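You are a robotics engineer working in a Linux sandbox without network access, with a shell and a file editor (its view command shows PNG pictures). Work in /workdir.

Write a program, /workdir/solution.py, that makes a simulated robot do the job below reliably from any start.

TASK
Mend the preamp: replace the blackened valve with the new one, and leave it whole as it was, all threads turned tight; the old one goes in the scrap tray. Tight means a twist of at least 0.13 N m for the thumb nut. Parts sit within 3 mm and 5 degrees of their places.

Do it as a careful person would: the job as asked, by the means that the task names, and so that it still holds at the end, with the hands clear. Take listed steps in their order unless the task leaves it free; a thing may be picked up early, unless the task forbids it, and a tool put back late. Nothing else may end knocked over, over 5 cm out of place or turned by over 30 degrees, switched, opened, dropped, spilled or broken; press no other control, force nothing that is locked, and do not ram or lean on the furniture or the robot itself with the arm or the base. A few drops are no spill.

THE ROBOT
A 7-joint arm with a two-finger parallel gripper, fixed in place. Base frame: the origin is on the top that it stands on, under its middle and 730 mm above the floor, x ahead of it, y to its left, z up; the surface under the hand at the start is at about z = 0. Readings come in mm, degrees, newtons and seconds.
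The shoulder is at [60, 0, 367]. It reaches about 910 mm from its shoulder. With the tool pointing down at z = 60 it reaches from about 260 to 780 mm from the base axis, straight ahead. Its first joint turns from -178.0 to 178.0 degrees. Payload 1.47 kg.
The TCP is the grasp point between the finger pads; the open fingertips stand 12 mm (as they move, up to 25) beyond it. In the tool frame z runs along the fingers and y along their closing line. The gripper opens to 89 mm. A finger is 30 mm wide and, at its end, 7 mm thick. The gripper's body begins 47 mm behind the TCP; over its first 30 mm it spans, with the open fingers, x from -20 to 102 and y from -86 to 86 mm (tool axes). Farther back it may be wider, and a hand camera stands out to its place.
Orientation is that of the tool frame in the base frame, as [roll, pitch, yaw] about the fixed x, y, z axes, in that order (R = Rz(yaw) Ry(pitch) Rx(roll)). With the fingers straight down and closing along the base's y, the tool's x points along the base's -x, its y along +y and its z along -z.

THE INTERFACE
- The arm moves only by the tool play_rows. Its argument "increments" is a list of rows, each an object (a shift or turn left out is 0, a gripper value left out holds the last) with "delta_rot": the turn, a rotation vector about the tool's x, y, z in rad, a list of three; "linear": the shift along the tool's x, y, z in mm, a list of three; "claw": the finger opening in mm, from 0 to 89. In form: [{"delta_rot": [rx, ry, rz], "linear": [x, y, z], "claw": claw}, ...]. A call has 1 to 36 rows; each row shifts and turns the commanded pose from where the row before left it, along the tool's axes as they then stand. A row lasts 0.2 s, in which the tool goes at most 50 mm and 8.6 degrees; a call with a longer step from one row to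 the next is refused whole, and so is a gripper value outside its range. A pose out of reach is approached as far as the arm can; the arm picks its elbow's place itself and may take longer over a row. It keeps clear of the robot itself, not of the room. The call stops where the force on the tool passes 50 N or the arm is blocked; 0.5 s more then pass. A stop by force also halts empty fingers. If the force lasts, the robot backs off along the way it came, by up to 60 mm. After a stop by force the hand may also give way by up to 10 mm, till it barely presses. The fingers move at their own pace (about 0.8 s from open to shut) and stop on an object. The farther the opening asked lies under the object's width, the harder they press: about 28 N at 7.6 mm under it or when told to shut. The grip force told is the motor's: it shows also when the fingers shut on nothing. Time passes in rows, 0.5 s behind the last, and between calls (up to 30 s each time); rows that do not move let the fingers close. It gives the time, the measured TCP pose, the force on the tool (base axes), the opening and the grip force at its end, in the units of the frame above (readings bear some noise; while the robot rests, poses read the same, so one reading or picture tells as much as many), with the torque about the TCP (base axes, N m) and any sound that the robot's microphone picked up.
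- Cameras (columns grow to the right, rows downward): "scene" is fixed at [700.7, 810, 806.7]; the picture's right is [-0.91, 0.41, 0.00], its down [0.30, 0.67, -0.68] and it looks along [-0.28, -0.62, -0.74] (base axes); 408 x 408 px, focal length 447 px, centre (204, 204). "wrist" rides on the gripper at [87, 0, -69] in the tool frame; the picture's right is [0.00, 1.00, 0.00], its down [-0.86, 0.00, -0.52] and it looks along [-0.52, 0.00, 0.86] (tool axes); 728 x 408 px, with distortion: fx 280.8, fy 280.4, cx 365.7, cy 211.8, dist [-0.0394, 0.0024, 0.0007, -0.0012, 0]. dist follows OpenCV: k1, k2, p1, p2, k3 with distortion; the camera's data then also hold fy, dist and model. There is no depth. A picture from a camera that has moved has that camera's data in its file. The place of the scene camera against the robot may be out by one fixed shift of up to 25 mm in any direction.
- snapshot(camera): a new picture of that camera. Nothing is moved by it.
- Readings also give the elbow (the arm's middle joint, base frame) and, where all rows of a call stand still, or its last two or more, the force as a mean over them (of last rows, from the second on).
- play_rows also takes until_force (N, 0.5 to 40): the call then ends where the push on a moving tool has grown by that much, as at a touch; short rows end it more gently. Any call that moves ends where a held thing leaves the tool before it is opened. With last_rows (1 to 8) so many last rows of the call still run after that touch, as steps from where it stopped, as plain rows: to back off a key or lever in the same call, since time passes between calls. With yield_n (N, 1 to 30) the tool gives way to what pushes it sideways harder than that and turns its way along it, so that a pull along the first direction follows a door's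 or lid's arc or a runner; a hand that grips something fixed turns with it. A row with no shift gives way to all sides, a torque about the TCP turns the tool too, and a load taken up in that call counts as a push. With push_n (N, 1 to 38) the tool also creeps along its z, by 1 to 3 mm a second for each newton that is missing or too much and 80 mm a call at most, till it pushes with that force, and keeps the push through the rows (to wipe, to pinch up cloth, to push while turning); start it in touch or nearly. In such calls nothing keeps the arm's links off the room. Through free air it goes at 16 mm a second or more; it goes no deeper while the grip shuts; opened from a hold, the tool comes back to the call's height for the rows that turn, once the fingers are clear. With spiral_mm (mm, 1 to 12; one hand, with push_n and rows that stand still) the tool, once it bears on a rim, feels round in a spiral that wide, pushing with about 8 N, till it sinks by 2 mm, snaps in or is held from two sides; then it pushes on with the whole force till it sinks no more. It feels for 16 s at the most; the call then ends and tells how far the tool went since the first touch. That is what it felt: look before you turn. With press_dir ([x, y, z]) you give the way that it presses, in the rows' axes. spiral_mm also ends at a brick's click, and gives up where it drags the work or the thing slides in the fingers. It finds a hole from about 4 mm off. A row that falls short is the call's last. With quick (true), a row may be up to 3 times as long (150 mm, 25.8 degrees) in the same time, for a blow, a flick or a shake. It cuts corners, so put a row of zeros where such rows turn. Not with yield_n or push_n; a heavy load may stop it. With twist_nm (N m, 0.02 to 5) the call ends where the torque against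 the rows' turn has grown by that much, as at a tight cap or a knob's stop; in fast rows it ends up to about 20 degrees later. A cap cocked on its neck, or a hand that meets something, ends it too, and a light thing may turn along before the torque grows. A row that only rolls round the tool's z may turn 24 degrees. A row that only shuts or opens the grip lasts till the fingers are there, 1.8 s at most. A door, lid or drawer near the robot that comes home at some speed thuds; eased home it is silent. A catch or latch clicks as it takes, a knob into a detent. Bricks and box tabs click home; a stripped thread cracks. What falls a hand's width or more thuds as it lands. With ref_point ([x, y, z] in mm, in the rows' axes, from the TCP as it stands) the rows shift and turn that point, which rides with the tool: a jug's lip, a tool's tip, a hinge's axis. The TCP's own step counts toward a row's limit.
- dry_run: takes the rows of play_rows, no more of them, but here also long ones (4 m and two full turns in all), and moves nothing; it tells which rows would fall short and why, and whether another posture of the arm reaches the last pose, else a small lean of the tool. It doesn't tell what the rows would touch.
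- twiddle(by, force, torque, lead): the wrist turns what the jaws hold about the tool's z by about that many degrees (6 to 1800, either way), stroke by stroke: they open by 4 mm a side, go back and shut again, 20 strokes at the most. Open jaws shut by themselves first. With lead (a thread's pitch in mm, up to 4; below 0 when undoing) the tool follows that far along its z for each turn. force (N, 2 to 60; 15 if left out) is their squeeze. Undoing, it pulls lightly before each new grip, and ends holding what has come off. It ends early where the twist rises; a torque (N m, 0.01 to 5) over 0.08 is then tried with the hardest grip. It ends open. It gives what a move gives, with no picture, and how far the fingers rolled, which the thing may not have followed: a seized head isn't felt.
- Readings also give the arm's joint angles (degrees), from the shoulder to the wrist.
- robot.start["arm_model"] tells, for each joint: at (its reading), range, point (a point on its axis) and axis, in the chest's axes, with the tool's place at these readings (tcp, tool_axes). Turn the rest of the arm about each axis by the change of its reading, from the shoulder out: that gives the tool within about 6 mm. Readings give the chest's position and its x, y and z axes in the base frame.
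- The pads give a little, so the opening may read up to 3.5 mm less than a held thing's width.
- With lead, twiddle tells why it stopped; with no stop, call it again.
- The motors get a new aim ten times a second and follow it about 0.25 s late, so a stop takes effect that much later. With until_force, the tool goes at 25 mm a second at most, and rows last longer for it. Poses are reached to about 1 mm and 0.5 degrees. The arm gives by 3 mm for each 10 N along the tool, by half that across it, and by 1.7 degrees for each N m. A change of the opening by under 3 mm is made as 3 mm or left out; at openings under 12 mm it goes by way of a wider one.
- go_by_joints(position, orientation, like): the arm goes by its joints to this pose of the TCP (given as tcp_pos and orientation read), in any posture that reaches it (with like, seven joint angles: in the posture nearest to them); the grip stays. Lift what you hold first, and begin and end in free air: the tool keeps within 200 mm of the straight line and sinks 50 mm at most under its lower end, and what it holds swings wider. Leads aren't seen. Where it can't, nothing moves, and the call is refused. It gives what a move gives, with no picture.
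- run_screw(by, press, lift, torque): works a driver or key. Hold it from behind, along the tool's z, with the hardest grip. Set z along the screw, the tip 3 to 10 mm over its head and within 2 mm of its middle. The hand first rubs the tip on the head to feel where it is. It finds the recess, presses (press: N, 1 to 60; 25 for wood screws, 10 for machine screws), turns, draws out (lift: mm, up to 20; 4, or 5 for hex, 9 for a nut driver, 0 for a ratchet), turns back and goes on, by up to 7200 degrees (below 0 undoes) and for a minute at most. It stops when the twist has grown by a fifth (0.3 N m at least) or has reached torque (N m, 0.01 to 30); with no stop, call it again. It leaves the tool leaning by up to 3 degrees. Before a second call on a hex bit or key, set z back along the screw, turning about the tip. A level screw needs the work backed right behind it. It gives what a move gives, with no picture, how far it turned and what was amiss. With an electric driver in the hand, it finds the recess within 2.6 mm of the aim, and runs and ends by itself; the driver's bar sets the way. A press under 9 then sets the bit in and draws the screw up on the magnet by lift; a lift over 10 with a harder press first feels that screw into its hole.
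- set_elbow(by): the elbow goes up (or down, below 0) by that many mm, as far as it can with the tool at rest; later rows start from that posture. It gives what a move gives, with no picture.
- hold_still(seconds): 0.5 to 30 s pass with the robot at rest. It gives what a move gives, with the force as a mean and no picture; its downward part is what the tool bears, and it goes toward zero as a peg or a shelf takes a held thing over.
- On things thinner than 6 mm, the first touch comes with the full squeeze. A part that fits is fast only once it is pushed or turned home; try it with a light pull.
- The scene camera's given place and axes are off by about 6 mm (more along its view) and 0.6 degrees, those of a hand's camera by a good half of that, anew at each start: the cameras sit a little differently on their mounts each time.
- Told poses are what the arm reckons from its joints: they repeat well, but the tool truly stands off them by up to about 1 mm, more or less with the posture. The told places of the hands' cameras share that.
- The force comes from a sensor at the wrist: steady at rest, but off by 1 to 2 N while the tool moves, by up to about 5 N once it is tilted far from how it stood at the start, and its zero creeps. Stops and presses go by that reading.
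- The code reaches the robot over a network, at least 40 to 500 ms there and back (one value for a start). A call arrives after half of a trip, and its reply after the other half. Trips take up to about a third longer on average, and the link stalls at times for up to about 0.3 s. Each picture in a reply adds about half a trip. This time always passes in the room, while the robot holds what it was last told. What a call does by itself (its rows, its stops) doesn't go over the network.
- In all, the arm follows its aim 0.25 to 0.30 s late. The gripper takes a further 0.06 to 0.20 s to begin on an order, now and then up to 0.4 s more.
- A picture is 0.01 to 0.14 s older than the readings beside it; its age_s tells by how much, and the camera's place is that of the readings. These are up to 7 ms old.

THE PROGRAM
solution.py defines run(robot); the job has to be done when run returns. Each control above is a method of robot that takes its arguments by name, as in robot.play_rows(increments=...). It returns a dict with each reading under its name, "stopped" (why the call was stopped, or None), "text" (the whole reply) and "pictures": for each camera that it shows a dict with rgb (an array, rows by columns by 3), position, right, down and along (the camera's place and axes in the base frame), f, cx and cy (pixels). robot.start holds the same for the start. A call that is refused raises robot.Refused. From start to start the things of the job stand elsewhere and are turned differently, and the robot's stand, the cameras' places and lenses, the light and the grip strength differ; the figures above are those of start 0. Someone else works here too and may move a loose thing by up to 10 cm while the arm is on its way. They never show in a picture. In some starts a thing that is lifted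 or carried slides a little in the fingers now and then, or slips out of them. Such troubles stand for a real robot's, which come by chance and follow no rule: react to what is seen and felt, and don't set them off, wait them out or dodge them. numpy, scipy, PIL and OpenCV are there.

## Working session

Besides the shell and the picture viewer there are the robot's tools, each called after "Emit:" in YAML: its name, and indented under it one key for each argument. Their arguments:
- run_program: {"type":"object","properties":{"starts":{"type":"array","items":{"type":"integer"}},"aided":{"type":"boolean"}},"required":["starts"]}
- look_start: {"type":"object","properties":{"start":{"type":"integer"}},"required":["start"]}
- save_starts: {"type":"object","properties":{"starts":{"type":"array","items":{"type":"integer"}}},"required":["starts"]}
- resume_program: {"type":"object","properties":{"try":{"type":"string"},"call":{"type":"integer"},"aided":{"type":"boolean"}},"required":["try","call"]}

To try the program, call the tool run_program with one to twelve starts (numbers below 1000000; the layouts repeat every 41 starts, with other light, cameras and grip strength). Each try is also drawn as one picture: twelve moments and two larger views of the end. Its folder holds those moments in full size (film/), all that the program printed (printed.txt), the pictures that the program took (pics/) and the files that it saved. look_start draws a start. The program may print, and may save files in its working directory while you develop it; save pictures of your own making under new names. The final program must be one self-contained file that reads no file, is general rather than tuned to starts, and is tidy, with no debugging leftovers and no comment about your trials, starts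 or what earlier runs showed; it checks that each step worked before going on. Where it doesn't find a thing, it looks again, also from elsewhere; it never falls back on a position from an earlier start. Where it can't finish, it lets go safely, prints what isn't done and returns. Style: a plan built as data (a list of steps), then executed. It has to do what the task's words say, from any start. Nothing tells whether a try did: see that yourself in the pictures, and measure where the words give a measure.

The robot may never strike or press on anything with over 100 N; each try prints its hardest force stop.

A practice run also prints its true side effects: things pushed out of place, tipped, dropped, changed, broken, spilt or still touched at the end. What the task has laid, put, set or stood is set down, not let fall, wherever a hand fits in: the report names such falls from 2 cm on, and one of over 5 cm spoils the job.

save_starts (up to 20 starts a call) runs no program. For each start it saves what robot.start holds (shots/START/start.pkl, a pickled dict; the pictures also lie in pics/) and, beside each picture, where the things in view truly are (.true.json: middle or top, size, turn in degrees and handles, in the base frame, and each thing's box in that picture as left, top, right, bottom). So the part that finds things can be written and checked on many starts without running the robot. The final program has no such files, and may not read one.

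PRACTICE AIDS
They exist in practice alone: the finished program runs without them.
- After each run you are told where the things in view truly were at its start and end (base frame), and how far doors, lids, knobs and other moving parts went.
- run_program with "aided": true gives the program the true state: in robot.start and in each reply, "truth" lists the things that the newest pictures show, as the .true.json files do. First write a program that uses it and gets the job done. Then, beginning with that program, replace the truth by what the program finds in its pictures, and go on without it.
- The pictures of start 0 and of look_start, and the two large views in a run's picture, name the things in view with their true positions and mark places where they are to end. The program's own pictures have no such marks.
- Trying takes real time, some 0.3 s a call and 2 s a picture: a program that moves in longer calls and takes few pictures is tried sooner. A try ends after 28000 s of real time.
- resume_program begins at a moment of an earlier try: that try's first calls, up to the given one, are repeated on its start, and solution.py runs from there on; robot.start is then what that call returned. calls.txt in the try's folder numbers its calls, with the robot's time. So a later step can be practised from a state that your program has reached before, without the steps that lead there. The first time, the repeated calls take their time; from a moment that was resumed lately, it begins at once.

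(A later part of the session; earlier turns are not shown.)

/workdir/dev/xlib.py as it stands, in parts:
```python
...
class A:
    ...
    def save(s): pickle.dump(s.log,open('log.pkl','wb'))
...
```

```bash
cd /workdir && cat runs/063_start176/printed.txt | tail -30; cat dev/drop.py; cat dev/ctx; grep -n "GUARD_RIM\|GUARD_TOP\|STUD_TOP\|NEAR_HOME\|AT_HOME\|GUARD_HEIGHT" src/0*.py src/1*.py | head -20; ls runs/063_start176/film
```

```text
DROP ('right thumb nut', 0) [82.0, 29.0, -61.0]
Trying to take off the right thumb nut: the right thumb nut slipped out of the jaws.
Trying to fit the new valve: the new valve doesn't sit well in the jaws.
DROP ('guard', 1) [-1.0, -4.0, 15.0]
Trying to put the guard back: the guard slipped out of the jaws.
Trying to put the guard back: can't find the guard.
Trying to put the guard back: can't find the guard.
Trying to put the guard back: the guard isn't where it was.
Trying to screw on the left thumb nut: the preamp isn't where it was.
Trying to screw on the left thumb nut: the preamp isn't where it was.
Trying to screw on the left thumb nut: the left thumb nut doesn't get tight.
Trying to screw on the left thumb nut: the preamp isn't where it was.
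Trying to screw on the left thumb nut: the left thumb nut doesn't get tight.
Trying to screw on the left thumb nut: the left thumb nut doesn't get tight.
Trying to screw on the left thumb nut: the left thumb nut doesn't get tight.
Trying to screw on the left thumb nut: the left thumb nut doesn't get tight.
Not done: screw on the left thumb nut; screw on the right thumb nut; slide the preamp back; look the work over.


# ---- development: open the jaws at a random moment of some carries, to practise recoveries
_D={'count':{}}; _hold0=Handler.hold; _call0=Arm.call; _note0=Arm.note; _check0=Handler.check_held
def _hold(s,part,pose):
    if 'rng' not in _D:
        _D['rng']=r=np.random.default_rng(int(s.arm.robot.start['pictures']['scene']['rgb'].sum())+DROPSEED)
        keys=[(n,w) for n in ('left thumb nut','right thumb nut','guard','new valve') for w in (0,1)]+[('blackened valve',0)]
        keys=[k for k in keys if any(o in k[0] for o in DROPONLY.split(','))]
        _D['due']={keys[i] for i in r.choice(len(keys),min(DROPS,len(keys)),replace=False)}
    import sys; f=sys._getframe(1); names=[]
    while f: names.append(f.f_code.co_name); f=f.f_back
    back=int(any(n in names for n in ('fit_nut','fit_guard','fit_new_valve')) and 'stand_up' not in names)
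    key=(part.name,back); _D['at']=None
    if key in _D['due'] and 'recover' not in names:
        _D['due'].discard(key); _D['at']=_D['t']+_D['rng'].uniform(0.5,22 if back else 10); _D['key']=key; _D['job']=s
    return _hold0(s,part,pose)
def _note(s,reply): _D['t']=reply['t']; _note0(s,reply)
def _check(s):
    if _D.get('at') and _D['t']>_D['at'] and s.bench.held:
        _D['at']=None; h=s.bench.held; w=s.arm.pose@s.bench.grasp
        print('DROP',_D['key'],np.round(s.bench.home(h).local(w.p)).tolist()); L('   DROP',_D['key']); s.arm.grip(s.arm.gap+14); s.arm.grip(0)
    _check0(s)
Handler.hold=_hold; Arm.note=_note; Handler.check_held=_check
DROPS,DROPSEED,DROPONLY=3,5,'nut,guard,new valve'
#!/bin/bash
# ctx run start pattern before after [nth]
grep -v 'search\|^$' /workdir/runs/$1_start$2/trace.txt | grep -B$4 -A$5 -m${6:-1} "$3" | tail -n $(($4+$5+1)) | sed -e 's/stopped in row \([0-9]*\): the force on the tool changed.*/touch@\1/' -e "s/{'until_force': \([0-9.]*\)}/uf\1/" -e 's/, /,/g' -e 's/  */ /g' -e 's/; the commanded pose is now the measured one//' | uniq | cut -c1-${W:-150}
src/10_fit.py:298:AT_HOME = vec(0.4, 0.4, 5, 1e-5, 1e-5, 1e-5)
src/10_fit.py:299:NEAR_HOME = vec(4, 4, 5, 0.01, 0.04, 0.04)
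src/12_things.py:5:DECK, SOCKET_TOP, GUARD_TOP, STUD_TOP = 33.0, 36.0, 105.4, 115.0
src/12_things.py:6:GUARD_HEIGHT, GUARD_RIM, NUT_HEIGHT, NUT_RADIUS, PITCH = 10.1, 12.0, 13.0, 9.45, 0.8
src/12_things.py:20:    model = Model().oblong(-96, 96, -22, 22, 0, 6).box(-96, 96, -22, 22, -GUARD_HEIGHT, 0)
src/12_things.py:22:        model.line((-96, 22 * side, -GUARD_HEIGHT), (96, 22 * side, -GUARD_HEIGHT), 6)
src/12_things.py:56:        model.drum(STUD * side, 0, 103, STUD_TOP, 2.2)
src/12_things.py:64:            model.add(nut_model(), vec(STUD * side, 0, GUARD_TOP))
src/12_things.py:65:    return model.add(guard_model(), UP * GUARD_TOP) if guard else model
src/12_things.py:194:    looks += [(("black",), 1, grid((-90, -66, -22, 22, 66, 90), (-17, 17), GUARD_TOP))] * guard
src/12_things.py:202:GUARD_FLAT = Posture([(("black",), 1, grid((-22, 0, 22), (-16, 0, 16), GUARD_HEIGHT)),
src/12_things.py:203:                      (("black",), 1, grid((-91, -68, -44, 44, 68, 91), (-18, 18), GUARD_HEIGHT)),
src/12_things.py:204:                      (BENCH, 1, border(106, 33, GUARD_HEIGHT / 2))],
src/12_things.py:205:                     Pose(UP * GUARD_HEIGHT), NEAR_BENCH, repeats=(22, -22, 22, -22))
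src/16_bench.py:45:        self.guard = Part("guard", guard_model(), [GUARD_FLAT], 44, Pose(UP * GUARD_TOP), True)
src/16_bench.py:47:                          Pose(vec(x, 0, GUARD_TOP)), True) for name, x in (("left", -STUD), ("right", STUD))]
src/16_bench.py:149:            yield part.posture_at(0), NEAR_HOME, [self.home(part).raised(z) for z in (4, 8, 12, 0)]
src/16_bench.py:163:            for pitch in posture.repeats if slack is not NEAR_HOME else ():
src/16_bench.py:167:            if match > best and (slack is NEAR_HOME or self.shows(part, pose, sight)):
00_0s.png
01_60s.png
02_109s.png
03_175s.png
04_275s.png
05_434s.png
06_598s.png
07_781s.png
08_973s.png
09_1199s.png
10_1482s.png
11_1781s.png
```

View /workdir/runs/063_start176/film.png

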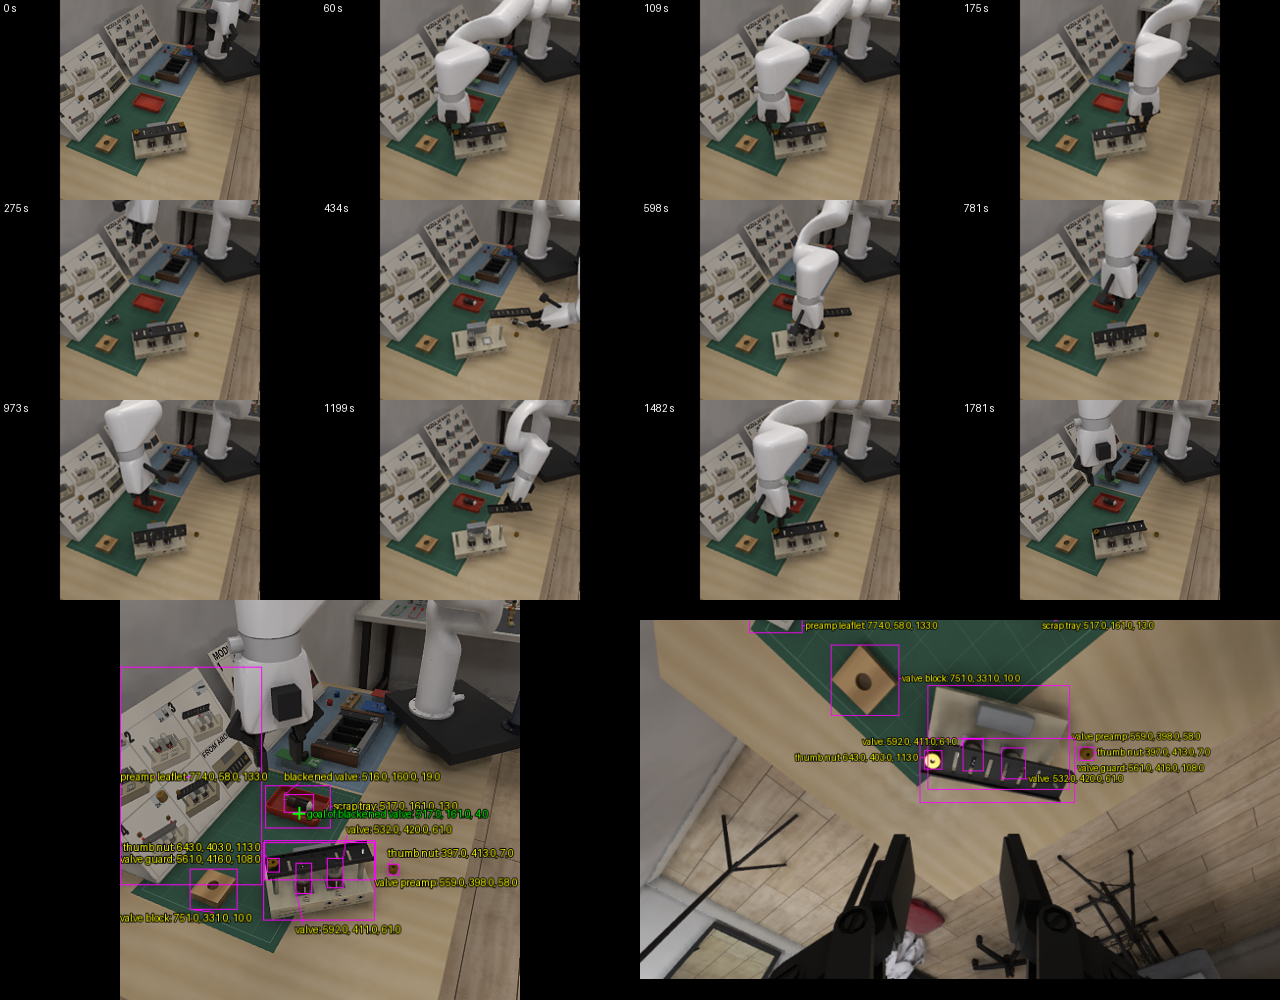

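```bash
cd /workdir && grep -n "STEP\|FAIL\|DROP\|Trying\|slipped\|fallen\|== " runs/063_start176/trace.txt | cut -c1-140 | tail -40; cat dev/trace.py | head -60
```

```text
1:== find the things on the bench 0
17:== calibrate the hand camera 3
44:== bring the preamp within reach 9
45:== take off the left thumb nut 9
112:== take off the right thumb nut 13
167:   DROP ('right thumb nut', 0)
170:   FAILED the right thumb nut slipped out of the jaws
199:== take off the guard 17
221:== tell which valve is blackened 18
231:== pull the blackened valve 18
245:== lay the blackened valve in the scrap tray 19
252:   FAILED the robot refused: it found no way there; nothing moved
265:== fit the new valve 20
490:   FAILED the new valve doesn't sit well in the jaws
627:== put the guard back 38
659:   DROP ('guard', 1)
662:   FAILED the guard slipped out of the jaws
911:   FAILED can't find the guard
1221:   FAILED can't find the guard
1509:   FAILED the guard isn't where it was
1698:== screw on the left thumb nut 130
1729:   FAILED the preamp isn't where it was
1807:   FAILED the preamp isn't where it was
1855:   FAILED the left thumb nut doesn't get tight
1888:   FAILED the preamp isn't where it was
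1935:   FAILED the left thumb nut doesn't get tight
1989:   FAILED the left thumb nut doesn't get tight
2036:   FAILED the left thumb nut doesn't get tight
2081:   FAILED the left thumb nut doesn't get tight


# ---- development trace
import pickle as _pk, time as _tm, traceback as _tb
_LOG=open('trace.txt','w'); _TRUTH=[]; _VIEWS=[]
def L(*a):
    _LOG.write(' '.join(np.array2string(x,precision=2,suppress_small=True) if isinstance(x,np.ndarray) else f'{x:.2f}' if isinstance(x,float) else str(x) for x in a)+'\n'); _LOG.flush()
class _Robot:
    def __init__(s,r): s.r=r; s.start=r.start; s.Refused=r.Refused; s.n=0
    def __getattr__(s,name):
        f=getattr(s.r,name)
        def g(**k):
            s.n+=1
            try: o=f(**k)
            except s.Refused as e:
                L(f'#{s.n} REFUSED',e,{a:np.round(b).tolist() for a,b in k.items() if a!='increments'},'from',s.q); raise
            s.q=o.get('joint angles')
            if o.get('truth'): _TRUTH[:]=o['truth']
            if name=='snapshot': L(f'#{s.n} look'); return o
            if name=='hold_still': return o
            x=o['text'].split('chest axes')[-1].split('\n')[1:]
            opts={a:b for a,b in k.items() if a not in('increments','position','orientation','like','camera')}
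            import sys; fr=sys._getframe(1); st=[]
            while fr and len(st)<12:
                if fr.f_code.co_name not in('play','go','move','call','carry_out','run','g','w','<module>','_run0'): st.append(fr.f_code.co_name)
                if fr.f_code.co_name=='carry_out': break
                fr=fr.f_back
            L(f'#{s.n}',o['t'],'<'.join(st[:3]),opts or '',o['tcp_pos'],'az',round(wrap(o['orientation'][2]),1),'q7',round(o['joint angles'][6]),'F',o['wrist_force'],'Mz',o['moment'][2],*(['tilt',np.degrees(Rotation.from_euler('xyz',o['orientation'],degrees=True).as_matrix()[:2,2]),'M',o['moment'][:2]] if 'push_home' in st else []),'gap',o['finger_gap'],'STOP '+o['stopped'][:110] if o['stopped'] else '',' | '.join(l[:160] for l in x if l and not l.startswith(('mean','picture','stopped'))))
            if o.get('truth'): _TRUTH[:]=o['truth']
            return o
        return g
def _wrap(cls,name,after):
    f=getattr(cls,name)
    def w(s,*a,**k):
        r=f(s,*a,**k); after(s,r,*a); return r
    setattr(cls,name,w)
def _truth(part):
    p=part.pose((0,0,25)) if 'valve' in part.name else part.pose((0,18,0)) if part.name=='preamp' else part.pose.p
    c=[t for t in _TRUTH if part.name.split()[-1] in t['name'].split()[-1:]]
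    if not c: return ''
    t=min(c,key=lambda t:np.linalg.norm(np.array(t.get('centre',t.get('top')))[:2]-p[:2]))
    return f"err {np.round(p[:2]-t.get('centre',t.get('top'))[:2],1)} true z {t.get('centre',t.get('top'))[2]} yaw {t['yaw']} tilt {t.get('tilt')}"
def _seen(s,r,part,*a): L('   seen',part.name,r,*((part.pose.p,part.pose.yaw,_truth(part)) if r else ()))
_wrap(Bench,'spot',_seen); _wrap(Bench,'confirm',_seen)
_wrap(Handler,'check_grasp',lambda s,r,v,*a:L('   grasp',s.bench.grasp.p,np.degrees(Rotation.from_matrix(s.bench.grasp.R).as_euler('xyz')),'vs home',*([s.bench.home(s.bench.held).local((v.tool@s.bench.grasp).p)] if a else [])))
_wrap(Handler,'hold',lambda s,r,*a:L('   hold',s.bench.grasp.p,np.degrees(Rotation.from_matrix(s.bench.grasp.R).as_euler('xyz'))))
def _keep(s,v):
    b=s.bench; _VIEWS.append(dict(n=s.arm.robot.n,told=(v.told.p,v.told.R),mount=v.mount.copy(),tool=(v.tool.p,v.tool.R),gap=s.arm.gap,wood=b.wood,truth=list(_TRUTH),held=b.held and b.held.name,grasp=b.held and (b.grasp.p,b.grasp.R),
        parts={p.name:(p.fitted,p.pose and (p.pose.p,p.pose.R)) for p in b.parts}))
_wrap(Handler,'look',_keep)
_fit0=fit; _best0=best_fit; _quiet=[0]
def _say(tag,model,pose,r): L('  ',tag,len(model.points),'match',float(r[1]),'moved',r[0].p-pose.p,np.degrees(turn_between(pose.R,r[0].R)))
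def fit(views,model,pose,*a,**k):
    r=_fit0(views,model,pose,*a,**k)
    if _quiet[0]: _quiet[0]+=1
    else: _say('fit',model,pose,r)
    return r
def best_fit(views,model,gs,*a,**k):
    _quiet[0]=1; r=_best0(views,model,gs,*a,**k); _say(f'best({_quiet[0]-1})',model,gs[0],r); _quiet[0]=0; return r
_search0=Sight.search
```

```bash
cd /workdir && sed -n 1640,1760p runs/063_start176/trace.txt | grep -v "search\|^$" | sed -e 's/stopped in row \([0-9]*\): the force on the tool changed.*/touch@\1/' -e "s/{'until_force': \([0-9.]*\)}/uf\1/" -e 's/, /,/g' -e 's/  */ /g' | uniq | cut -c1-150
```

```text
 fit 214 match 0.57 moved [ 1.55 -0.32 -0.16] [-0. 0. -0.01]
 fit 214 match 0.52 moved [ 0.5 -0.12 -0.01] [ 0. -0.01 0. ]
 fit 214 match 0.57 moved [ 1.55 -0.32 -0.16] [-0. 0. -0.01]
 fit 214 match 0.52 moved [ 0.5 -0.12 -0.01] [ 0. -0.01 0. ]
 best(45) 214 match 0.53 moved [ 0.6 4.02 -1.07] [-0. 0.05 -1.29]
 fit 214 match 0.50 moved [ 1.11 -0.21 0.62] [-0. 0.04 -0.07]
 fit 214 match 0.57 moved [ 1.96 -0.43 0.64] [ 0. -0.06 -0. ]
 fit 214 match 0.50 moved [ 1.11 -0.21 0.62] [-0. 0.04 -0.07]
 fit 214 match 0.57 moved [ 1.96 -0.43 0.64] [ 0. -0.06 -0. ]
 best(45) 214 match 0.58 moved [ 5.85 -5.45 -0.3 ] [-0. -0.05 -1.23]
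 fit 214 match 0.56 moved [-0.26 0.08 -0.45] [-0. 0.02 -0.04]
 fit 214 match 0.53 moved [-1.05 0.18 -0.22] [ 0. -0.03 -0.07]
 fit 214 match 0.56 moved [-0.26 0.08 -0.45] [-0. 0.02 -0.04]
 fit 214 match 0.53 moved [-1.05 0.18 -0.22] [ 0. -0.03 -0.07]
 best(45) 214 match 0.56 moved [0.68 3.98 0.03] [ 0. -0. -1.34]
 fit 214 match 0.42 moved [ 0.25 -0.07 0.05] [-0. -0. -0.01]
 fit 214 match 0.55 moved [-0.24 0.07 -0.12] [-0. 0.01 -0. ]
 fit 214 match 0.42 moved [ 0.25 -0.07 0.05] [-0. -0. -0.01]
 fit 214 match 0.55 moved [-0.24 0.07 -0.12] [-0. 0.01 -0. ]
 best(45) 214 match 0.28 moved [ 0.06 -0.28 -0.23] [-0. -0.01 0.63]
 fit 214 match 0.21 moved [1. 0.12 0.73] [-0. -0.01 -0.48]
 fit 214 match 0.26 moved [-0.15 -0.02 -0.43] [-0. -0.01 0.47]
 fit 214 match 0.21 moved [1. 0.12 0.73] [-0. -0.01 -0.48]
 fit 214 match 0.26 moved [-0.15 -0.02 -0.43] [-0. -0.01 0.47]
 best(45) 214 match 0.56 moved [ 3.46 -4.71 -0.65] [-0. 0.03 -0.79]
 fit 214 match 0.49 moved [ 0.1 -0. -0.33] [-0. 0.05 -0.07]
 fit 214 match 0.53 moved [ 0.24 0. -0.32] [-0. 0.02 0.03]
 fit 214 match 0.49 moved [ 0.1 -0. -0.33] [-0. 0.05 -0.07]
 fit 214 match 0.53 moved [ 0.24 0. -0.32] [-0. 0.02 0.03]
 seen guard True [344.7 246.29 9.57] 168.19 
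#707 1233.50 come_down<close_on<pick_up [345.3,245.8,58.3] az -11.70 q7 53 F [-0.1,0.6,0.8] Mz 0.00 gap 60.00 
#708 1235.90 touch<touch<come_down uf6 [344.6,245.8,26.1] az -11.70 q7 54 F [-0.1,0.3,0.6] Mz -0.01 gap 60.00 
#709 1237.70 grip<shut_on<close_on [344.4,245.8,25.2] az -11.70 q7 54 F [0.4,0.2,0.9] Mz 0.00 gap 43.90 
 hold [ 0.2 0. 15.63] [-180. 0.01 -179.89]
#710 1239.00 pick_up<fetch<fit_guard [345.1,245.3,35.7] az -11.70 q7 53 F [-0.2,0.3,-0.5] Mz 0.00 gap 43.90 
#711 1240.00 pick_up<fetch<fit_guard [344.9,245.4,70.8] az -11.70 q7 53 F [-0.4,0.4,-0.5] Mz 0.00 gap 43.90 
#712 1241.30 travel<line_up<fit_guard [343.9,245.7,179.3] az -11.70 q7 52 F [-0.6,0.2,-0.8] Mz -0.02 gap 43.90 
#713 1243.70 swing<travel<line_up [562.0,415.4,180.1] az -8.90 q7 49 F [-0.3,0.2,-0.4] Mz 0.00 gap 43.90 
#714 1245.30 touch<touch<travel uf10 [561.8,415.4,159.4] az -8.90 q7 49 F [-0.3,0.3,-0.3] Mz 0.00 gap 43.90 
#716 look
 fit 214 match 0.59 moved [ 0.46 -0.23 0.47] [0.01 0.03 0.03]
 best(24) 214 match 0.64 moved [-2.45 0.16 -3.9 ] [ 0.01 -0.07 0.17]
 grasp [ 0.69 0.15 15.16] [-179.99 -0.02 -179.92] vs home
 best(1) 184 match 1.00 moved [ 0.8 0.27 -0. ] [-0. -0. -0.12]
 seen preamp True [562.5 416.04 -0. ] 170.90 
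#717 1248.30 line_up<fit_guard [561.8,411.8,142.3] az -8.90 q7 48 F [-0.3,0.4,-0.3] Mz -0.02 gap 43.90 
#718 1249.60 touch<touch<line_up uf3.0 [562.0,412.0,140.2] az -8.90 q7 48 F [-0.6,0.4,0.5] Mz -0.01 gap 43.90 STOP touch@3
#720 look
 fit 214 match 0.53 moved [-2.2 0.13 -0. ] [ 0.01 -0.07 0.11]
 best(4) 214 match 0.76 moved [-6.85 0.85 -0. ] [ 0.03 -0.07 0.07]
 grasp [-2.21 0.4 22.8 ] [-179.96 0.05 -180. ] vs home [ 2.06 4.4 12. ]
#721 1251.90 line_up<fit_guard [561.4,411.9,142.8] az -8.90 q7 48 F [-0.3,0.4,-0.5] Mz -0.01 gap 43.90 
#722 1252.70 settle<sink<fit_guard [564.3,415.7,142.4] az -8.90 q7 48 F [-0.4,0.6,-0.7] Mz 0.00 gap 43.90 
#723 1255.80 touch<touch<sink uf4 [565.2,416.4,128.1] az -8.90 q7 48 F [-0.1,0.6,0.8] Mz 0.00 gap 43.90 STOP touch@11
#724 1256.80 release<let_go<fit_guard [565.0,416.0,128.5] az -8.90 q7 48 F [-0.4,0.4,-0.5] Mz 0.00 gap 43.90 
#725 1258.10 grip<release<let_go [565.1,416.1,128.6] az -8.90 q7 48 F [-0.4,0.4,0.3] Mz -0.01 gap 60.40 
#726 1259.60 release<let_go<fit_guard [564.4,415.2,173.6] az -8.90 q7 48 F [-0.3,0.4,0.3] Mz -0.01 gap 60.40 
== screw on the left thumb nut 130
#727 1260.60 travel<approach<pick_up [564.8,415.2,179.6] az -8.90 q7 48 F [-0.4,0.3,0.1] Mz 0.01 gap 60.40 
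#728 1263.00 swing<travel<approach [539.9,287.1,179.5] az -89.80 q7 120 F [-0.3,0.3,0.3] Mz 0.00 gap 60.40 
#729 1264.30 grip<travel<approach [540.0,287.3,179.4] az -89.80 q7 120 F [-0.2,0.4,0.3] Mz 0.00 gap 35.20 
#730 1269.50 touch<touch<travel uf10 [539.8,286.9,72.5] az -89.80 q7 120 F [-0.4,0.3,0.3] Mz 0.00 gap 35.20 
#732 look
 best(1) 58 match 0.89 moved [0.28 0.03 0.11] [-0. 0. -0.]
 best(1) 58 match 0.87 moved [ 3.19 -0.02 0.1 ] [-0. 0. -0.]
 best(90) 58 match 0.51 moved [ 2.45 -1.57 0.12] [3.05 0.06 0. ]
 seen left thumb nut True [540.08 287.64 0.11] -105.00 
#733 1272.20 come_down<close_on<pick_up [540.3,287.2,60.2] az -89.80 q7 120 F [-0.2,0.4,0.5] Mz 0.01 gap 35.20 
#734 1274.70 touch<touch<come_down uf6 [540.1,287.5,27.4] az -89.80 q7 120 F [-0.4,0.5,0.5] Mz -0.02 gap 35.20 
#735 1275.90 grip<shut_on<close_on [540.1,287.5,27.5] az -89.80 q7 120 F [-0.3,0.4,0.5] Mz 0.00 gap 19.60 
 hold [-0.09 -0. 27.39] [-179.97 0.1 15.2 ]
#736 1277.20 pick_up<fetch<fit_nut [539.9,287.2,37.6] az -89.80 q7 120 F [-0.3,0.5,-0.1] Mz 0.00 gap 19.60 
#737 1278.20 pick_up<fetch<fit_nut [540.7,287.2,72.9] az -89.80 q7 120 F [-0.3,0.3,0.0] Mz -0.01 gap 19.60 
#738 1279.80 travel<line_up<fit_nut [540.4,286.7,180.2] az -89.80 q7 120 F [-0.5,0.4,0.1] Mz 0.00 gap 19.60 
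#739 1283.80 swing<travel<line_up [634.0,396.7,179.3] az 80.80 q7 -46 F [-0.3,0.4,0.0] Mz 0.00 gap 19.60 
#740 1285.30 touch<touch<travel uf10 [643.5,402.4,167.4] az 80.80 q7 -46 F [-0.3,0.5,0.2] Mz 0.00 gap 19.60 
#742 look
 fit 58 match 0.85 moved [-0.03 -0.89 -1.03] [-0. 0. -0.]
 grasp [-0.97 0.11 28.42] [179.9 -0. -90. ] vs home
 best(1) 398 match 0.54 moved [ 0.1 0.56 -0.57] [ 0.05 -0.2 0.21]
 best(45) 398 match 0.45 moved [ 2.49 3.6 -0.36] [-0. -0.16 0.81]
 best(45) 398 match 0.33 moved [-2.51 10.71 1.66] [ 0.04 -0.05 -6.51]
 best(45) 398 match 0.22 moved [1.51 3.77 0.04] [ 0.11 0.05 -0.81]
 best(45) 398 match 0.28 moved [ 2.04 -10.76 -1.12] [-0.03 -0.01 -2.45]
 seen preamp False
 FAILED the preamp isn't where it was
#743 1291.60 touch<touch<get_clear uf15 [643.2,403.0,212.1] az 80.80 q7 -46 F [-0.5,0.4,0.1] Mz -0.01 gap 19.60 
#744 1293.20 survey<recover [612.1,380.8,330.1] az 80.80 q7 -46 F [-0.3,0.5,0.1] Mz -0.02 gap 19.60 
#745 1296.00 swing<view_from_above<survey [354.6,299.3,390.0] az 45.50 q7 -1 F [-0.3,0.3,0.2] Mz -0.03 gap 19.60 
#747 look
#748 1299.70 swing<view_from_above<survey [573.5,246.4,390.1] az 25.60 q7 0 F [-0.5,0.4,0.2] Mz -0.03 gap 19.60 
#750 look
#751 1303.50 swing<view_from_above<survey [478.1,40.2,390.1] az 5.40 q7 0 F [0.2,-0.4,0.9] Mz 0.02 gap 19.60 
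#753 look
#754 1306.30 swing<view_from_above<survey [403.0,163.8,389.8] az 25.30 q7 0 F [-0.7,0.5,0.7] Mz -0.01 gap 19.60 
#756 look
 best(1) 398 match 0.74 moved [-0.38 0.28 -0.31] [ 0.16 -0.11 0.09]
 best(45) 398 match 0.75 moved [-3.03 0.05 -0.35] [ 0.18 -0.12 1.18]
 seen preamp True [562.02 416.21 -0.35] 171.18 
 best(1) 90 match 0.94 moved [-0.11 0. -0. ] [-0. 0. -0.08]
 seen scrap tray True [513.02 161.01 -0. ] 45.00 
 best(1) 58 match 0.95 moved [ 0.21 -0. -0. ] [ 0. -0. 0.]
 seen right thumb nut True [396.05 413.04 -0. ] 164.90 
#757 1313.70 swing<travel<set_on_bench [397.0,234.2,179.1] az -15.10 q7 50 F [-0.4,0.4,0.4] Mz 0.00 gap 19.60 
#758 1318.70 touch<touch<travel uf10 [397.4,233.8,73.0] az -15.10 q7 50 F [-0.3,0.4,0.4] Mz 0.00 gap 19.60 
#760 look
#761 1322.40 touch<touch<set_down uf5 [397.0,233.9,37.1] az -15.10 q7 50 F [-0.5,0.2,0.2] Mz 0.00 gap 19.60 
#762 1324.50 touch<touch<set_down uf3.0 [397.0,234.1,27.4] az -15.10 q7 50 F [-0.5,0.1,1.1] Mz -0.01 gap 19.60 STOP touch@7
#763 1325.30 release<set_down<set_on_bench [397.1,234.1,27.4] az -15.10 q7 50 F [-0.4,0.1,0.8] Mz 0.00 gap 19.60 
#764 1326.40 grip<release<set_down [397.0,234.0,28.5] az -15.10 q7 50 F [-0.4,0.3,0.5] Mz -0.01 gap 34.40 
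#765 1327.80 release<set_down<set_on_bench [396.4,233.9,72.7] az -15.10 q7 50 F [-0.5,0.0,0.1] Mz -0.01 gap 34.40 
#766 1329.40 travel<approach<pick_up [396.8,233.7,180.5] az -15.10 q7 50 F [-0.3,0.3,0.4] Mz 0.00 gap 34.40 
#767 1330.20 swing<travel<approach [395.8,234.5,180.2] az -15.10 q7 50 F [-0.3,0.3,0.5] Mz -0.01 gap 34.40 
#768 1335.30 touch<touch<travel uf10 [396.7,234.3,72.1] az -15.10 q7 50 F [-0.3,0.4,0.5] Mz 0.00 gap 34.40 
#770 look
 best(1) 58 match 0.89 moved [ 1.13 -0.42 -0.15] [ 0. -0. 0.]
```

```bash
cd /workdir && sed -n 655,1640p runs/063_start176/trace.txt | grep -v "search\|^$\|  fit \|best(" | sed -e 's/stopped in row \([0-9]*\): the force on the tool changed.*/touch@\1/' -e "s/{'until_force': \([0-9.]*\)}/uf\1/" -e 's/, /,/g' -e 's/  */ /g' | grep -v "swing<\|look$\|seen scrap\|thumb nut True\|travel" | uniq | cut -c1-130 | tail -60; ls runs/063_start176/pics | sed -n 1,400p | tr '\n' ' ' | cut -c1-2500
```

```text
 grasp [ 0.44 0.12 15.59] [-179.95 -0.07 0.13] vs home [-0.59 -3.83 12.01]
#456 743.90 line_up<fit_guard [564.4,419.4,135.8] az 170.80 q7 -130 F [-0.3,0.4,-0.5] Mz -0.01 gap 43.90 
 DROP ('guard',1)
#457 745.00 grip<_check<line_up [564.4,419.5,135.8] az 170.80 q7 -130 F [-0.3,0.2,0.3] Mz -0.01 gap 57.60 
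#458 746.50 grip<_check<line_up [564.3,421.2,136.5] az 170.90 q7 -130 F [0.6,2.9,1.4] Mz -0.02 gap 12.40 
 FAILED the guard slipped out of the jaws
#459 747.70 grip<get_clear<recover [563.8,419.7,136.6] az 170.90 q7 -130 F [-0.2,0.4,0.4] Mz -0.01 gap 29.50 
#460 750.20 touch<touch<get_clear uf15 [564.4,419.6,180.9] az 170.80 q7 -130 F [-0.3,0.3,0.3] Mz -0.01 gap 29.50 
#461 752.40 survey<recover [564.2,420.1,328.6] az 170.90 q7 -129 F [-0.2,0.2,0.3] Mz -0.01 gap 0.00 
 seen preamp True [561.92 415.64 0.93] 170.96 
 seen guard False
 FAILED can't find the guard
#519 874.10 grip<get_clear<recover [10.7,747.5,214.9] az 93.90 q7 1 F [-0.1,0.3,0.3] Mz -0.01 gap 30.00 
#520 875.50 survey<recover [10.0,747.0,330.3] az 93.90 q7 1 F [0.1,0.5,0.4] Mz 0.01 gap 0.00 
 seen preamp True [561.52 415.59 1.14] 171.05 
 seen guard False
 FAILED can't find the guard
#591 1011.10 grip<get_clear<recover [47.4,742.9,214.7] az 90.90 q7 1 F [0.4,0.9,0.1] Mz 0.05 gap 30.00 
#592 1012.50 survey<recover [47.5,742.6,330.6] az 90.90 q7 1 F [0.5,0.8,0.4] Mz 0.03 gap 0.00 
 seen preamp True [561.61 415.54 1.09] 171.03 
 seen guard False
 seen guard True [692.95 427.08 44.16] 171.24 
 seen guard False
 FAILED the guard isn't where it was
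#659 1143.80 grip<get_clear<recover [680.0,429.6,106.2] az -8.80 q7 55 F [-0.1,0.5,0.3] Mz -0.02 gap 73.60 
#660 1147.20 touch<touch<get_clear uf15 [666.9,431.0,148.8] az -8.90 q7 57 F [0.0,0.6,0.1] Mz -0.03 gap 73.60 
#661 1149.00 survey<recover [651.3,417.9,330.8] az -8.90 q7 52 F [0.1,0.5,0.9] Mz -0.04 gap 0.00 
 seen preamp True [561.7 415.78 1.14] 171.01 
 seen guard True [576.49 526.31 8.54] -166.34 
 seen guard True [581.23 526.28 2.4 ] -166.40 
#679 1183.50 come_down<close_on<pick_up [572.2,523.8,60.9] az 13.70 q7 45 F [0.0,0.6,0.3] Mz -0.03 gap 59.50 
#680 1185.90 touch<touch<come_down uf6 [582.7,525.8,29.3] az 13.70 q7 44 F [-0.1,0.3,0.4] Mz -0.02 gap 59.50 
#681 1187.90 grip<shut_on<close_on [582.4,526.2,29.2] az 13.70 q7 44 F [-0.7,-0.2,1.9] Mz 0.00 gap 43.90 
 hold [-9.3 0. 25.16] [-179.94 17.96 -179.8 ]
#682 1189.00 pick_up<seize<fetch [582.0,525.9,39.0] az 13.70 q7 44 F [-0.1,0.4,-0.9] Mz -0.02 gap 43.90 
#683 1189.80 pick_up<seize<fetch [567.4,521.6,69.2] az 13.70 q7 45 F [-0.1,0.2,-1.9] Mz -0.02 gap 43.90 
#689 1202.60 touch<touch<set_down uf5 [379.2,305.1,46.2] az -14.90 q7 115 F [-0.1,0.2,-0.6] Mz -0.01 gap 43.90 
#690 1205.30 touch<touch<set_down uf3.0 [379.2,305.6,29.5] az -14.90 q7 118 F [-0.3,0.6,0.1] Mz -0.02 gap 43.90 STOP touch@9
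#691 1206.20 release<set_down<set_on_bench [379.3,305.5,30.0] az -14.90 q7 118 F [-0.1,0.4,-0.5] Mz -0.01 gap 43.90 
#692 1207.20 grip<release<set_down [379.4,305.6,30.1] az -14.90 q7 118 F [0.0,0.4,0.3] Mz -0.02 gap 60.00 
#693 1208.70 release<set_down<set_on_bench [365.7,308.6,72.8] az -14.90 q7 112 F [0.0,0.5,0.3] Mz -0.02 gap 60.00 
 seen guard True [343.54 246.55 9.74] 168.09 
 seen guard True [343.84 246.72 5.83] 168.35 
000_scene.json 000_scene.png 000_wrist.json 000_wrist.png 005_wrist.json 005_wrist.png 008_wrist.json 008_wrist.png 012_wrist.json 012_wrist.png 015_wrist.json 015_wrist.png 020_wrist.json 020_wrist.png 025_wrist.json 025_wrist.png 029_wrist.json 029_wrist.png 034_wrist.json 034_wrist.png 040_wrist.json 040_wrist.png 1002_wrist.json 1002_wrist.png 1007_wrist.json 1007_wrist.png 1028_wrist.json 1028_wrist.png 1031_wrist.json 1031_wrist.png 1034_wrist.json 1034_wrist.png 1037_wrist.json 1037_wrist.png 1043_wrist.json 1043_wrist.png 104_wrist.json 104_wrist.png 116_wrist.json 116_wrist.png 179_wrist.json 179_wrist.png 183_wrist.json 183_wrist.png 186_wrist.json 186_wrist.png 189_wrist.json 189_wrist.png 195_wrist.json 195_wrist.png 206_wrist.json 206_wrist.png 218_wrist.json 218_wrist.png 224_wrist.json 224_wrist.png 234_wrist.json 234_wrist.png 247_wrist.json 247_wrist.png 250_wrist.json 250_wrist.png 255_wrist.json 255_wrist.png 266_wrist.json 266_wrist.png 278_wrist.json 278_wrist.png 285_wrist.json 285_wrist.png 290_wrist.json 290_wrist.png 301_wrist.json 301_wrist.png 306_wrist.json 306_wrist.png 312_wrist.json 312_wrist.png 317_wrist.json 317_wrist.png 323_wrist.json 323_wrist.png 328_wrist.json 328_wrist.png 335_wrist.json 335_wrist.png 341_wrist.json 341_wrist.png 345_wrist.json 345_wrist.png 350_wrist.json 350_wrist.png 384_wrist.json 384_wrist.png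 388_wrist.json 388_wrist.png 393_wrist.json 393_wrist.png 399_wrist.json 399_wrist.png 404_wrist.json 404_wrist.png 407_wrist.json 407_wrist.png 410_wrist.json 410_wrist.png 413_wrist.json 413_wrist.png 417_wrist.json 417_wrist.png 427_wrist.json 427_wrist.png 431_wrist.json 431_wrist.png 436_wrist.json 436_wrist.png 442_wrist.json 442_wrist.png 449_wrist.json 449_wrist.png 454_wrist.json 454_wrist.png 458_wrist.json 458_wrist.png 490_wrist.json 490_wrist.png 501_wrist.json 501_wrist.png 505_wrist.json 505_wrist.png 514_wrist.json 514_wrist.png 517_wrist.json 517_wrist.png 520_wrist.json 520_wrist.png 523_wrist.json 523_wrist.png 527_wrist.json 527_wrist.png 530_wrist.json 530_wrist.png 533_wrist.json 533_wrist.png 536_wrist.json 536_wrist.png 539_wrist.json 539_wrist.png 542_wrist.json 542_wrist.png 545_wrist.json 545_wrist.png 549_wrist.json 549_wrist.png 552_wrist.json 552_wrist.png 555_wrist.json 555_wrist.png 558_wrist.json 558_wrist.png 561_wrist.json 561_wrist.png 564_wrist.json 564_wrist.png 567_wrist.json 567_wrist.png 571_wrist.json 571_wrist.png 576_wrist.json 576_wrist.png 579_wrist.json 579_wr
```

```bash
cd /workdir && python3 - <<'E'
from PIL import Image, ImageDraw
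import glob,re,os
d='runs/063_start176/pics/'
ns=sorted(int(os.path.basename(f).split('_')[0]) for f in glob.glob(d+'*_wrist.png'))
print([n for n in ns if 440<n<760])
E
sed -n 1490,1510p runs/063_start176/trace.txt | grep -v "search\|  fit " | cut -c1-170; sed -n 1380,1490p runs/063_start176/trace.txt | grep  "^#\|seen" | cut -c1-140 | tail -12
```

```text
[442, 449, 454, 458, 490, 501, 505, 514, 517, 520, 523, 527, 530, 533, 536, 539, 542, 545, 549, 552, 555, 558, 561, 564, 567, 571, 576, 579, 582, 585, 588, 591, 594, 598, 601, 604, 607, 611, 614, 617, 620, 623, 627, 630, 633, 636, 639, 642, 645, 650, 653, 656, 660, 663, 666, 669, 672, 675, 678, 681, 685, 689, 692, 695, 698, 701, 704, 707, 710, 716, 722, 725, 728, 731, 736, 747, 757]
   best(4) 214 match 0.34 moved [-0.11 -0.39  0.74] [-0.07  0.82  0.07]
   best(45) 214 match 0.46 moved [8.98 3.11 0.05] [-0.03 -0.    1.12]
   seen guard True [692.95 427.08  44.16] 171.24 
#654 1135.80 swing<travel<approach  [677.9, 428.0, 180.1] az -8.90 q7 54 F [0.1, 0.4, 0.2] Mz -0.02 gap 0.00  
#655 1137.20 grip<travel<approach  [677.9, 428.0, 180.0] az -8.80 q7 54 F [0.1, 0.5, 0.4] Mz -0.02 gap 59.50  
#656 1141.00 touch<touch<travel {'until_force': 10} [680.1, 429.5, 106.1] az -8.80 q7 55 F [0.0, 0.4, 0.3] Mz -0.02 gap 59.50  
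#658 look
   best(1) 214 match 0.11 moved [-0.62 -0.34  0.2 ] [-0.    0.   -0.62]
   seen guard False
   FAILED the guard isn't where it was
#659 1143.80 grip<get_clear<recover  [680.0, 429.6, 106.2] az -8.80 q7 55 F [-0.1, 0.5, 0.3] Mz -0.02 gap 73.60  
   seen guard False
#642 1106.30 swing<travel<look_around  [563.8, 423.9, 242.2] az 40.00 q7 0 F [0.6, 1.0, 0.2] Mz -0.01 gap 0.00  
#644 look
   seen guard False
#645 1111.70 swing<travel<look_around  [598.5, 380.7, 235.9] az 129.90 q7 -105 F [0.2, 0.6, 0.3] Mz 0.00 gap 0.00  
#647 look
   seen guard False
#648 1118.80 swing<travel<look_around  [529.2, 463.6, 235.6] az -50.00 q7 104 F [0.4, 0.6, 0.2] Mz -0.02 gap 0.00  
#650 look
   seen guard False
#651 1127.10 swing<travel<look_around  [564.0, 421.9, 242.7] az -170.10 q7 -149 F [0.3, 0.5, 0.3] Mz 0.00 gap 0.00  
#653 look
```

```bash
cd /workdir && python3 - <<'E'
from PIL import Image, ImageDraw
d='runs/063_start176/pics/'
ns=[527,530,704,707,710,716,736,747,757]
W,H=485,272
im=Image.new('RGB',(W*3,H*3))
for i,n in enumerate(ns):
    p=Image.open(d+f'{n}_wrist.png').convert('RGB').resize((W,H)); ImageDraw.Draw(p).text((4,4),str(n),fill=(255,255,0))
    im.paste(p,(i%3*W,i//3*H))
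im.save('pics/m176.png')
E
```

```text
(no output)
```

View /workdir/pics/m176.png

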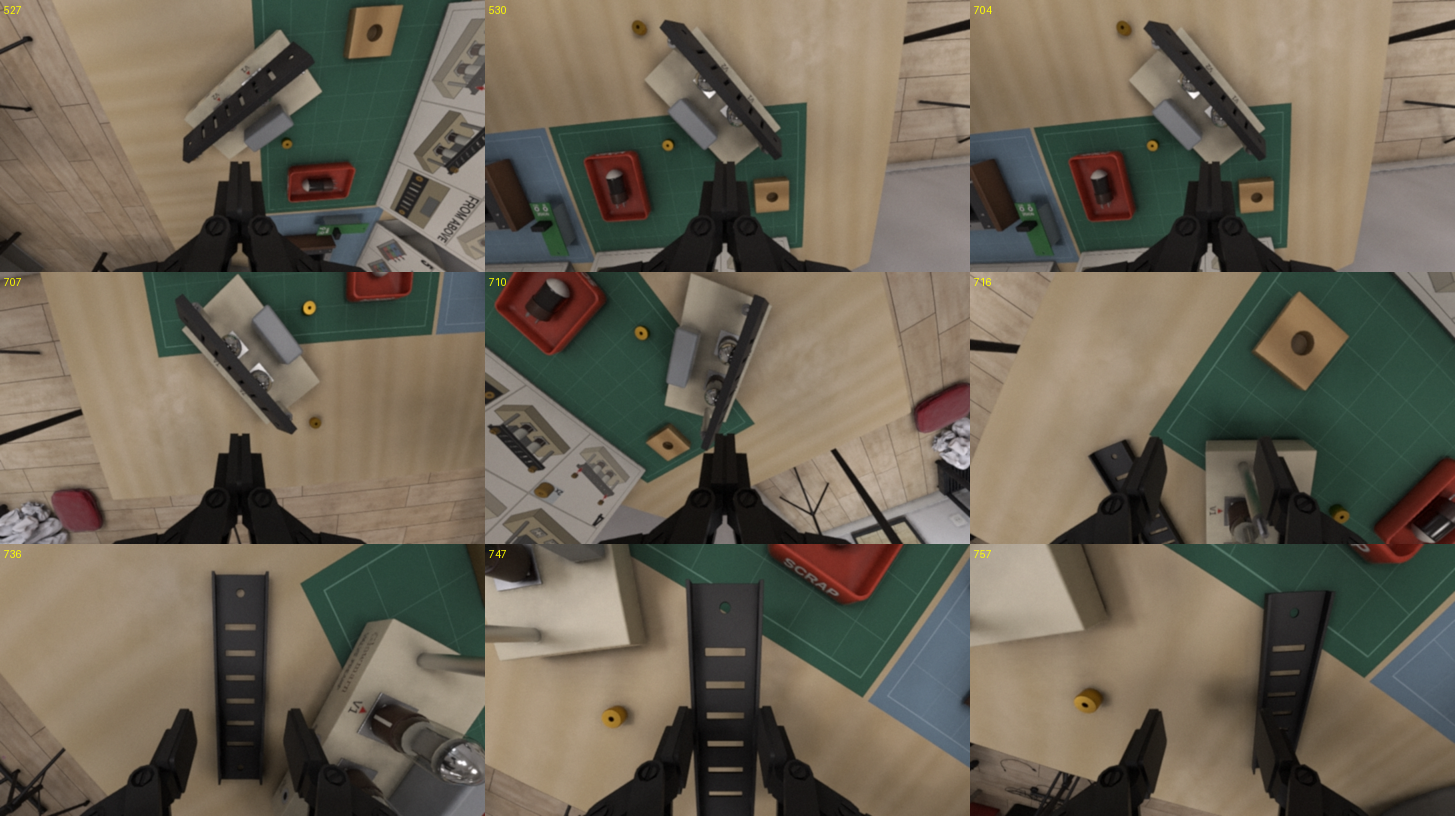

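```bash
cd /workdir && echo "tries: $(ls -d runs/*_start* | wc -l)"; echo "guard slips, natural:"; for f in runs/*/printed.txt; do if grep -q "guard slipped" $f && ! grep -q "DROP ('guard'" $f; then echo -n "$(basename $(dirname $f)):$(grep -c 'guard slipped' $f):$(grep -q 'is mended' $f && echo ok || echo FAIL) "; fi; done; echo; echo "forced:"; for f in runs/*/printed.txt; do if grep -q "DROP ('guard'" $f; then echo -n "$(basename $(dirname $f)):$(grep -c "DROP ('guard'" $f):$(grep -q 'is mended' $f && echo ok || echo FAIL) "; fi; done; echo; sed -n 1,70p src/12_things.py
```

```text
tries: 270
guard slips, natural:
034_start7:1:FAIL 038_start13:1:ok 041_start25:1:ok 044_start70:1:ok 047_start108:1:ok 048_start134:1:ok 054_start166:2:ok 055_start206:1:ok 055_start209:1:ok 057_start239:1:ok 057_start240:1:ok 
forced:
039_start16:1:FAIL 039_start2:1:FAIL 039_start8:1:FAIL 040_start22:1:FAIL 040_start23:1:ok 040_start26:1:FAIL 040_start29:1:FAIL 049_start139:1:ok 049_start140:1:ok 049_start141:1:FAIL 049_start142:1:ok 049_start143:1:FAIL 049_start144:1:FAIL 049_start147:2:FAIL 049_start148:1:FAIL 063_start174:1:ok 063_start176:1:FAIL 
# ------------------------------------------------------------------ the parts

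# The preamp's frame lies on the bench midway between its studs, with y toward its back.
STUD, SOCKET = 82.0, 30.0
DECK, SOCKET_TOP, GUARD_TOP, STUD_TOP = 33.0, 36.0, 105.4, 115.0
GUARD_HEIGHT, GUARD_RIM, NUT_HEIGHT, NUT_RADIUS, PITCH = 10.1, 12.0, 13.0, 9.45, 0.8
THREAD = 2180.0  # how far a nut turns from tight till it is free
PIN, BASE_HEIGHT, BASE_RADIUS, GLASS_RADIUS, VALVE_TOP = 12.0, 19.0, 14.85, 13.8, 62.0
TRAY_FLOOR, TRAY_RIM = 4.0, 25.0


def nut_model():
    """A thumb nut, from the middle of its underside."""
    return (Model().ring(0, 0, NUT_HEIGHT, NUT_RADIUS).ring(0, 0, 0.1, NUT_RADIUS).ring(0, 0, NUT_HEIGHT, 2.57, 10)
            .drum(0, 0, 0, NUT_HEIGHT, NUT_RADIUS).outline(0, 0, 0, NUT_HEIGHT, NUT_RADIUS, 4))


def guard_model():
    """The guard, from the middle of its top."""
    model = Model().oblong(-96, 96, -22, 22, 0, 6).box(-96, 96, -22, 22, -GUARD_HEIGHT, 0)
    for side in (-1, 1):
        model.line((-96, 22 * side, -GUARD_HEIGHT), (96, 22 * side, -GUARD_HEIGHT), 6)
        for x in (11 * side, 33 * side, 55 * side):
            model.oblong(x - 2.5, x + 2.5, -13, 13, 0, 5)
    return model


def valve_model(cap_height, cap_radius):
    """A valve, from the middle of its base's underside, with z toward its top and its stripe at -y."""
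    return (Model().ring(0, 0, 0, BASE_RADIUS, 40).ring(0, 0, BASE_HEIGHT, BASE_RADIUS, 24)
            .ring(0, 0, cap_height, cap_radius, 36).drum(0, 0, -PIN, 0, 9.5)
            .drum(0, 0, 0, BASE_HEIGHT, BASE_RADIUS).drum(0, 0, BASE_HEIGHT, 56, cap_radius)
            .outline(0, 0, 0, BASE_HEIGHT, BASE_RADIUS, 10).outline(0, 0, 23, 46, GLASS_RADIUS, 6))


def tray_model():
    """The scrap tray, from the middle of its underside."""
    model = Model().box(-42, 42, -64, 64, 0, TRAY_FLOOR - 2)
    for side in (-1, 1):
        model.line((44 * side, -56, TRAY_RIM), (44 * side, 56, TRAY_RIM))
        model.line((-34, 66.5 * side, TRAY_RIM), (34, 66.5 * side, TRAY_RIM))
        model.box(*sorted(side * vec(41, 46)), -68, 68, 0, TRAY_RIM)
        model.box(-46, 46, *sorted(side * vec(63, 68)), 0, TRAY_RIM)
    return model


def preamp_model(guard=False, nuts=(), empty=()):
    """The preamp with or without its guard; nuts and empty sockets are named by their sides."""
    model = Model().oblong(-98, 98, -37, 73, DECK, 6).box(-98, 98, -37, 73, 0, DECK)
    model.box(-39, 39, 40, 71, DECK, 75)
    for side in (-1, 1):
        x = SOCKET * side
        model.oblong(x - 18, x + 18, -18, 18, SOCKET_TOP - 0.1)
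        model.loop([(x, -18.7, DECK), (x - 3, -24.5, DECK), (x + 3, -24.5, DECK)], 3)
        model.drum(STUD * side, 0, DECK, 103, 5.4).outline(STUD * side, 0, DECK, 103, 5.4, 8)
        model.drum(STUD * side, 0, 103, STUD_TOP, 2.2)
        if side in empty:
            model.oblong(x - 11, x + 11, -11, 11, SOCKET_TOP)
            for across in (-5.75, 5.75):
                model.ring(x + across, -5.8, SOCKET_TOP, 2.0, 8).ring(x + across, 5.73, SOCKET_TOP, 1.5, 8)
        else:
            model.drum(x, 0, SOCKET_TOP, SOCKET_TOP + VALVE_TOP, 16)
        if side in nuts:
            model.add(nut_model(), vec(STUD * side, 0, GUARD_TOP))
    return model.add(guard_model(), UP * GUARD_TOP) if guard else model


# ------------------------------------------------------------ colour searches

# Hues (see View.hues) against those of the bench's wood: their middle and their spread.
```

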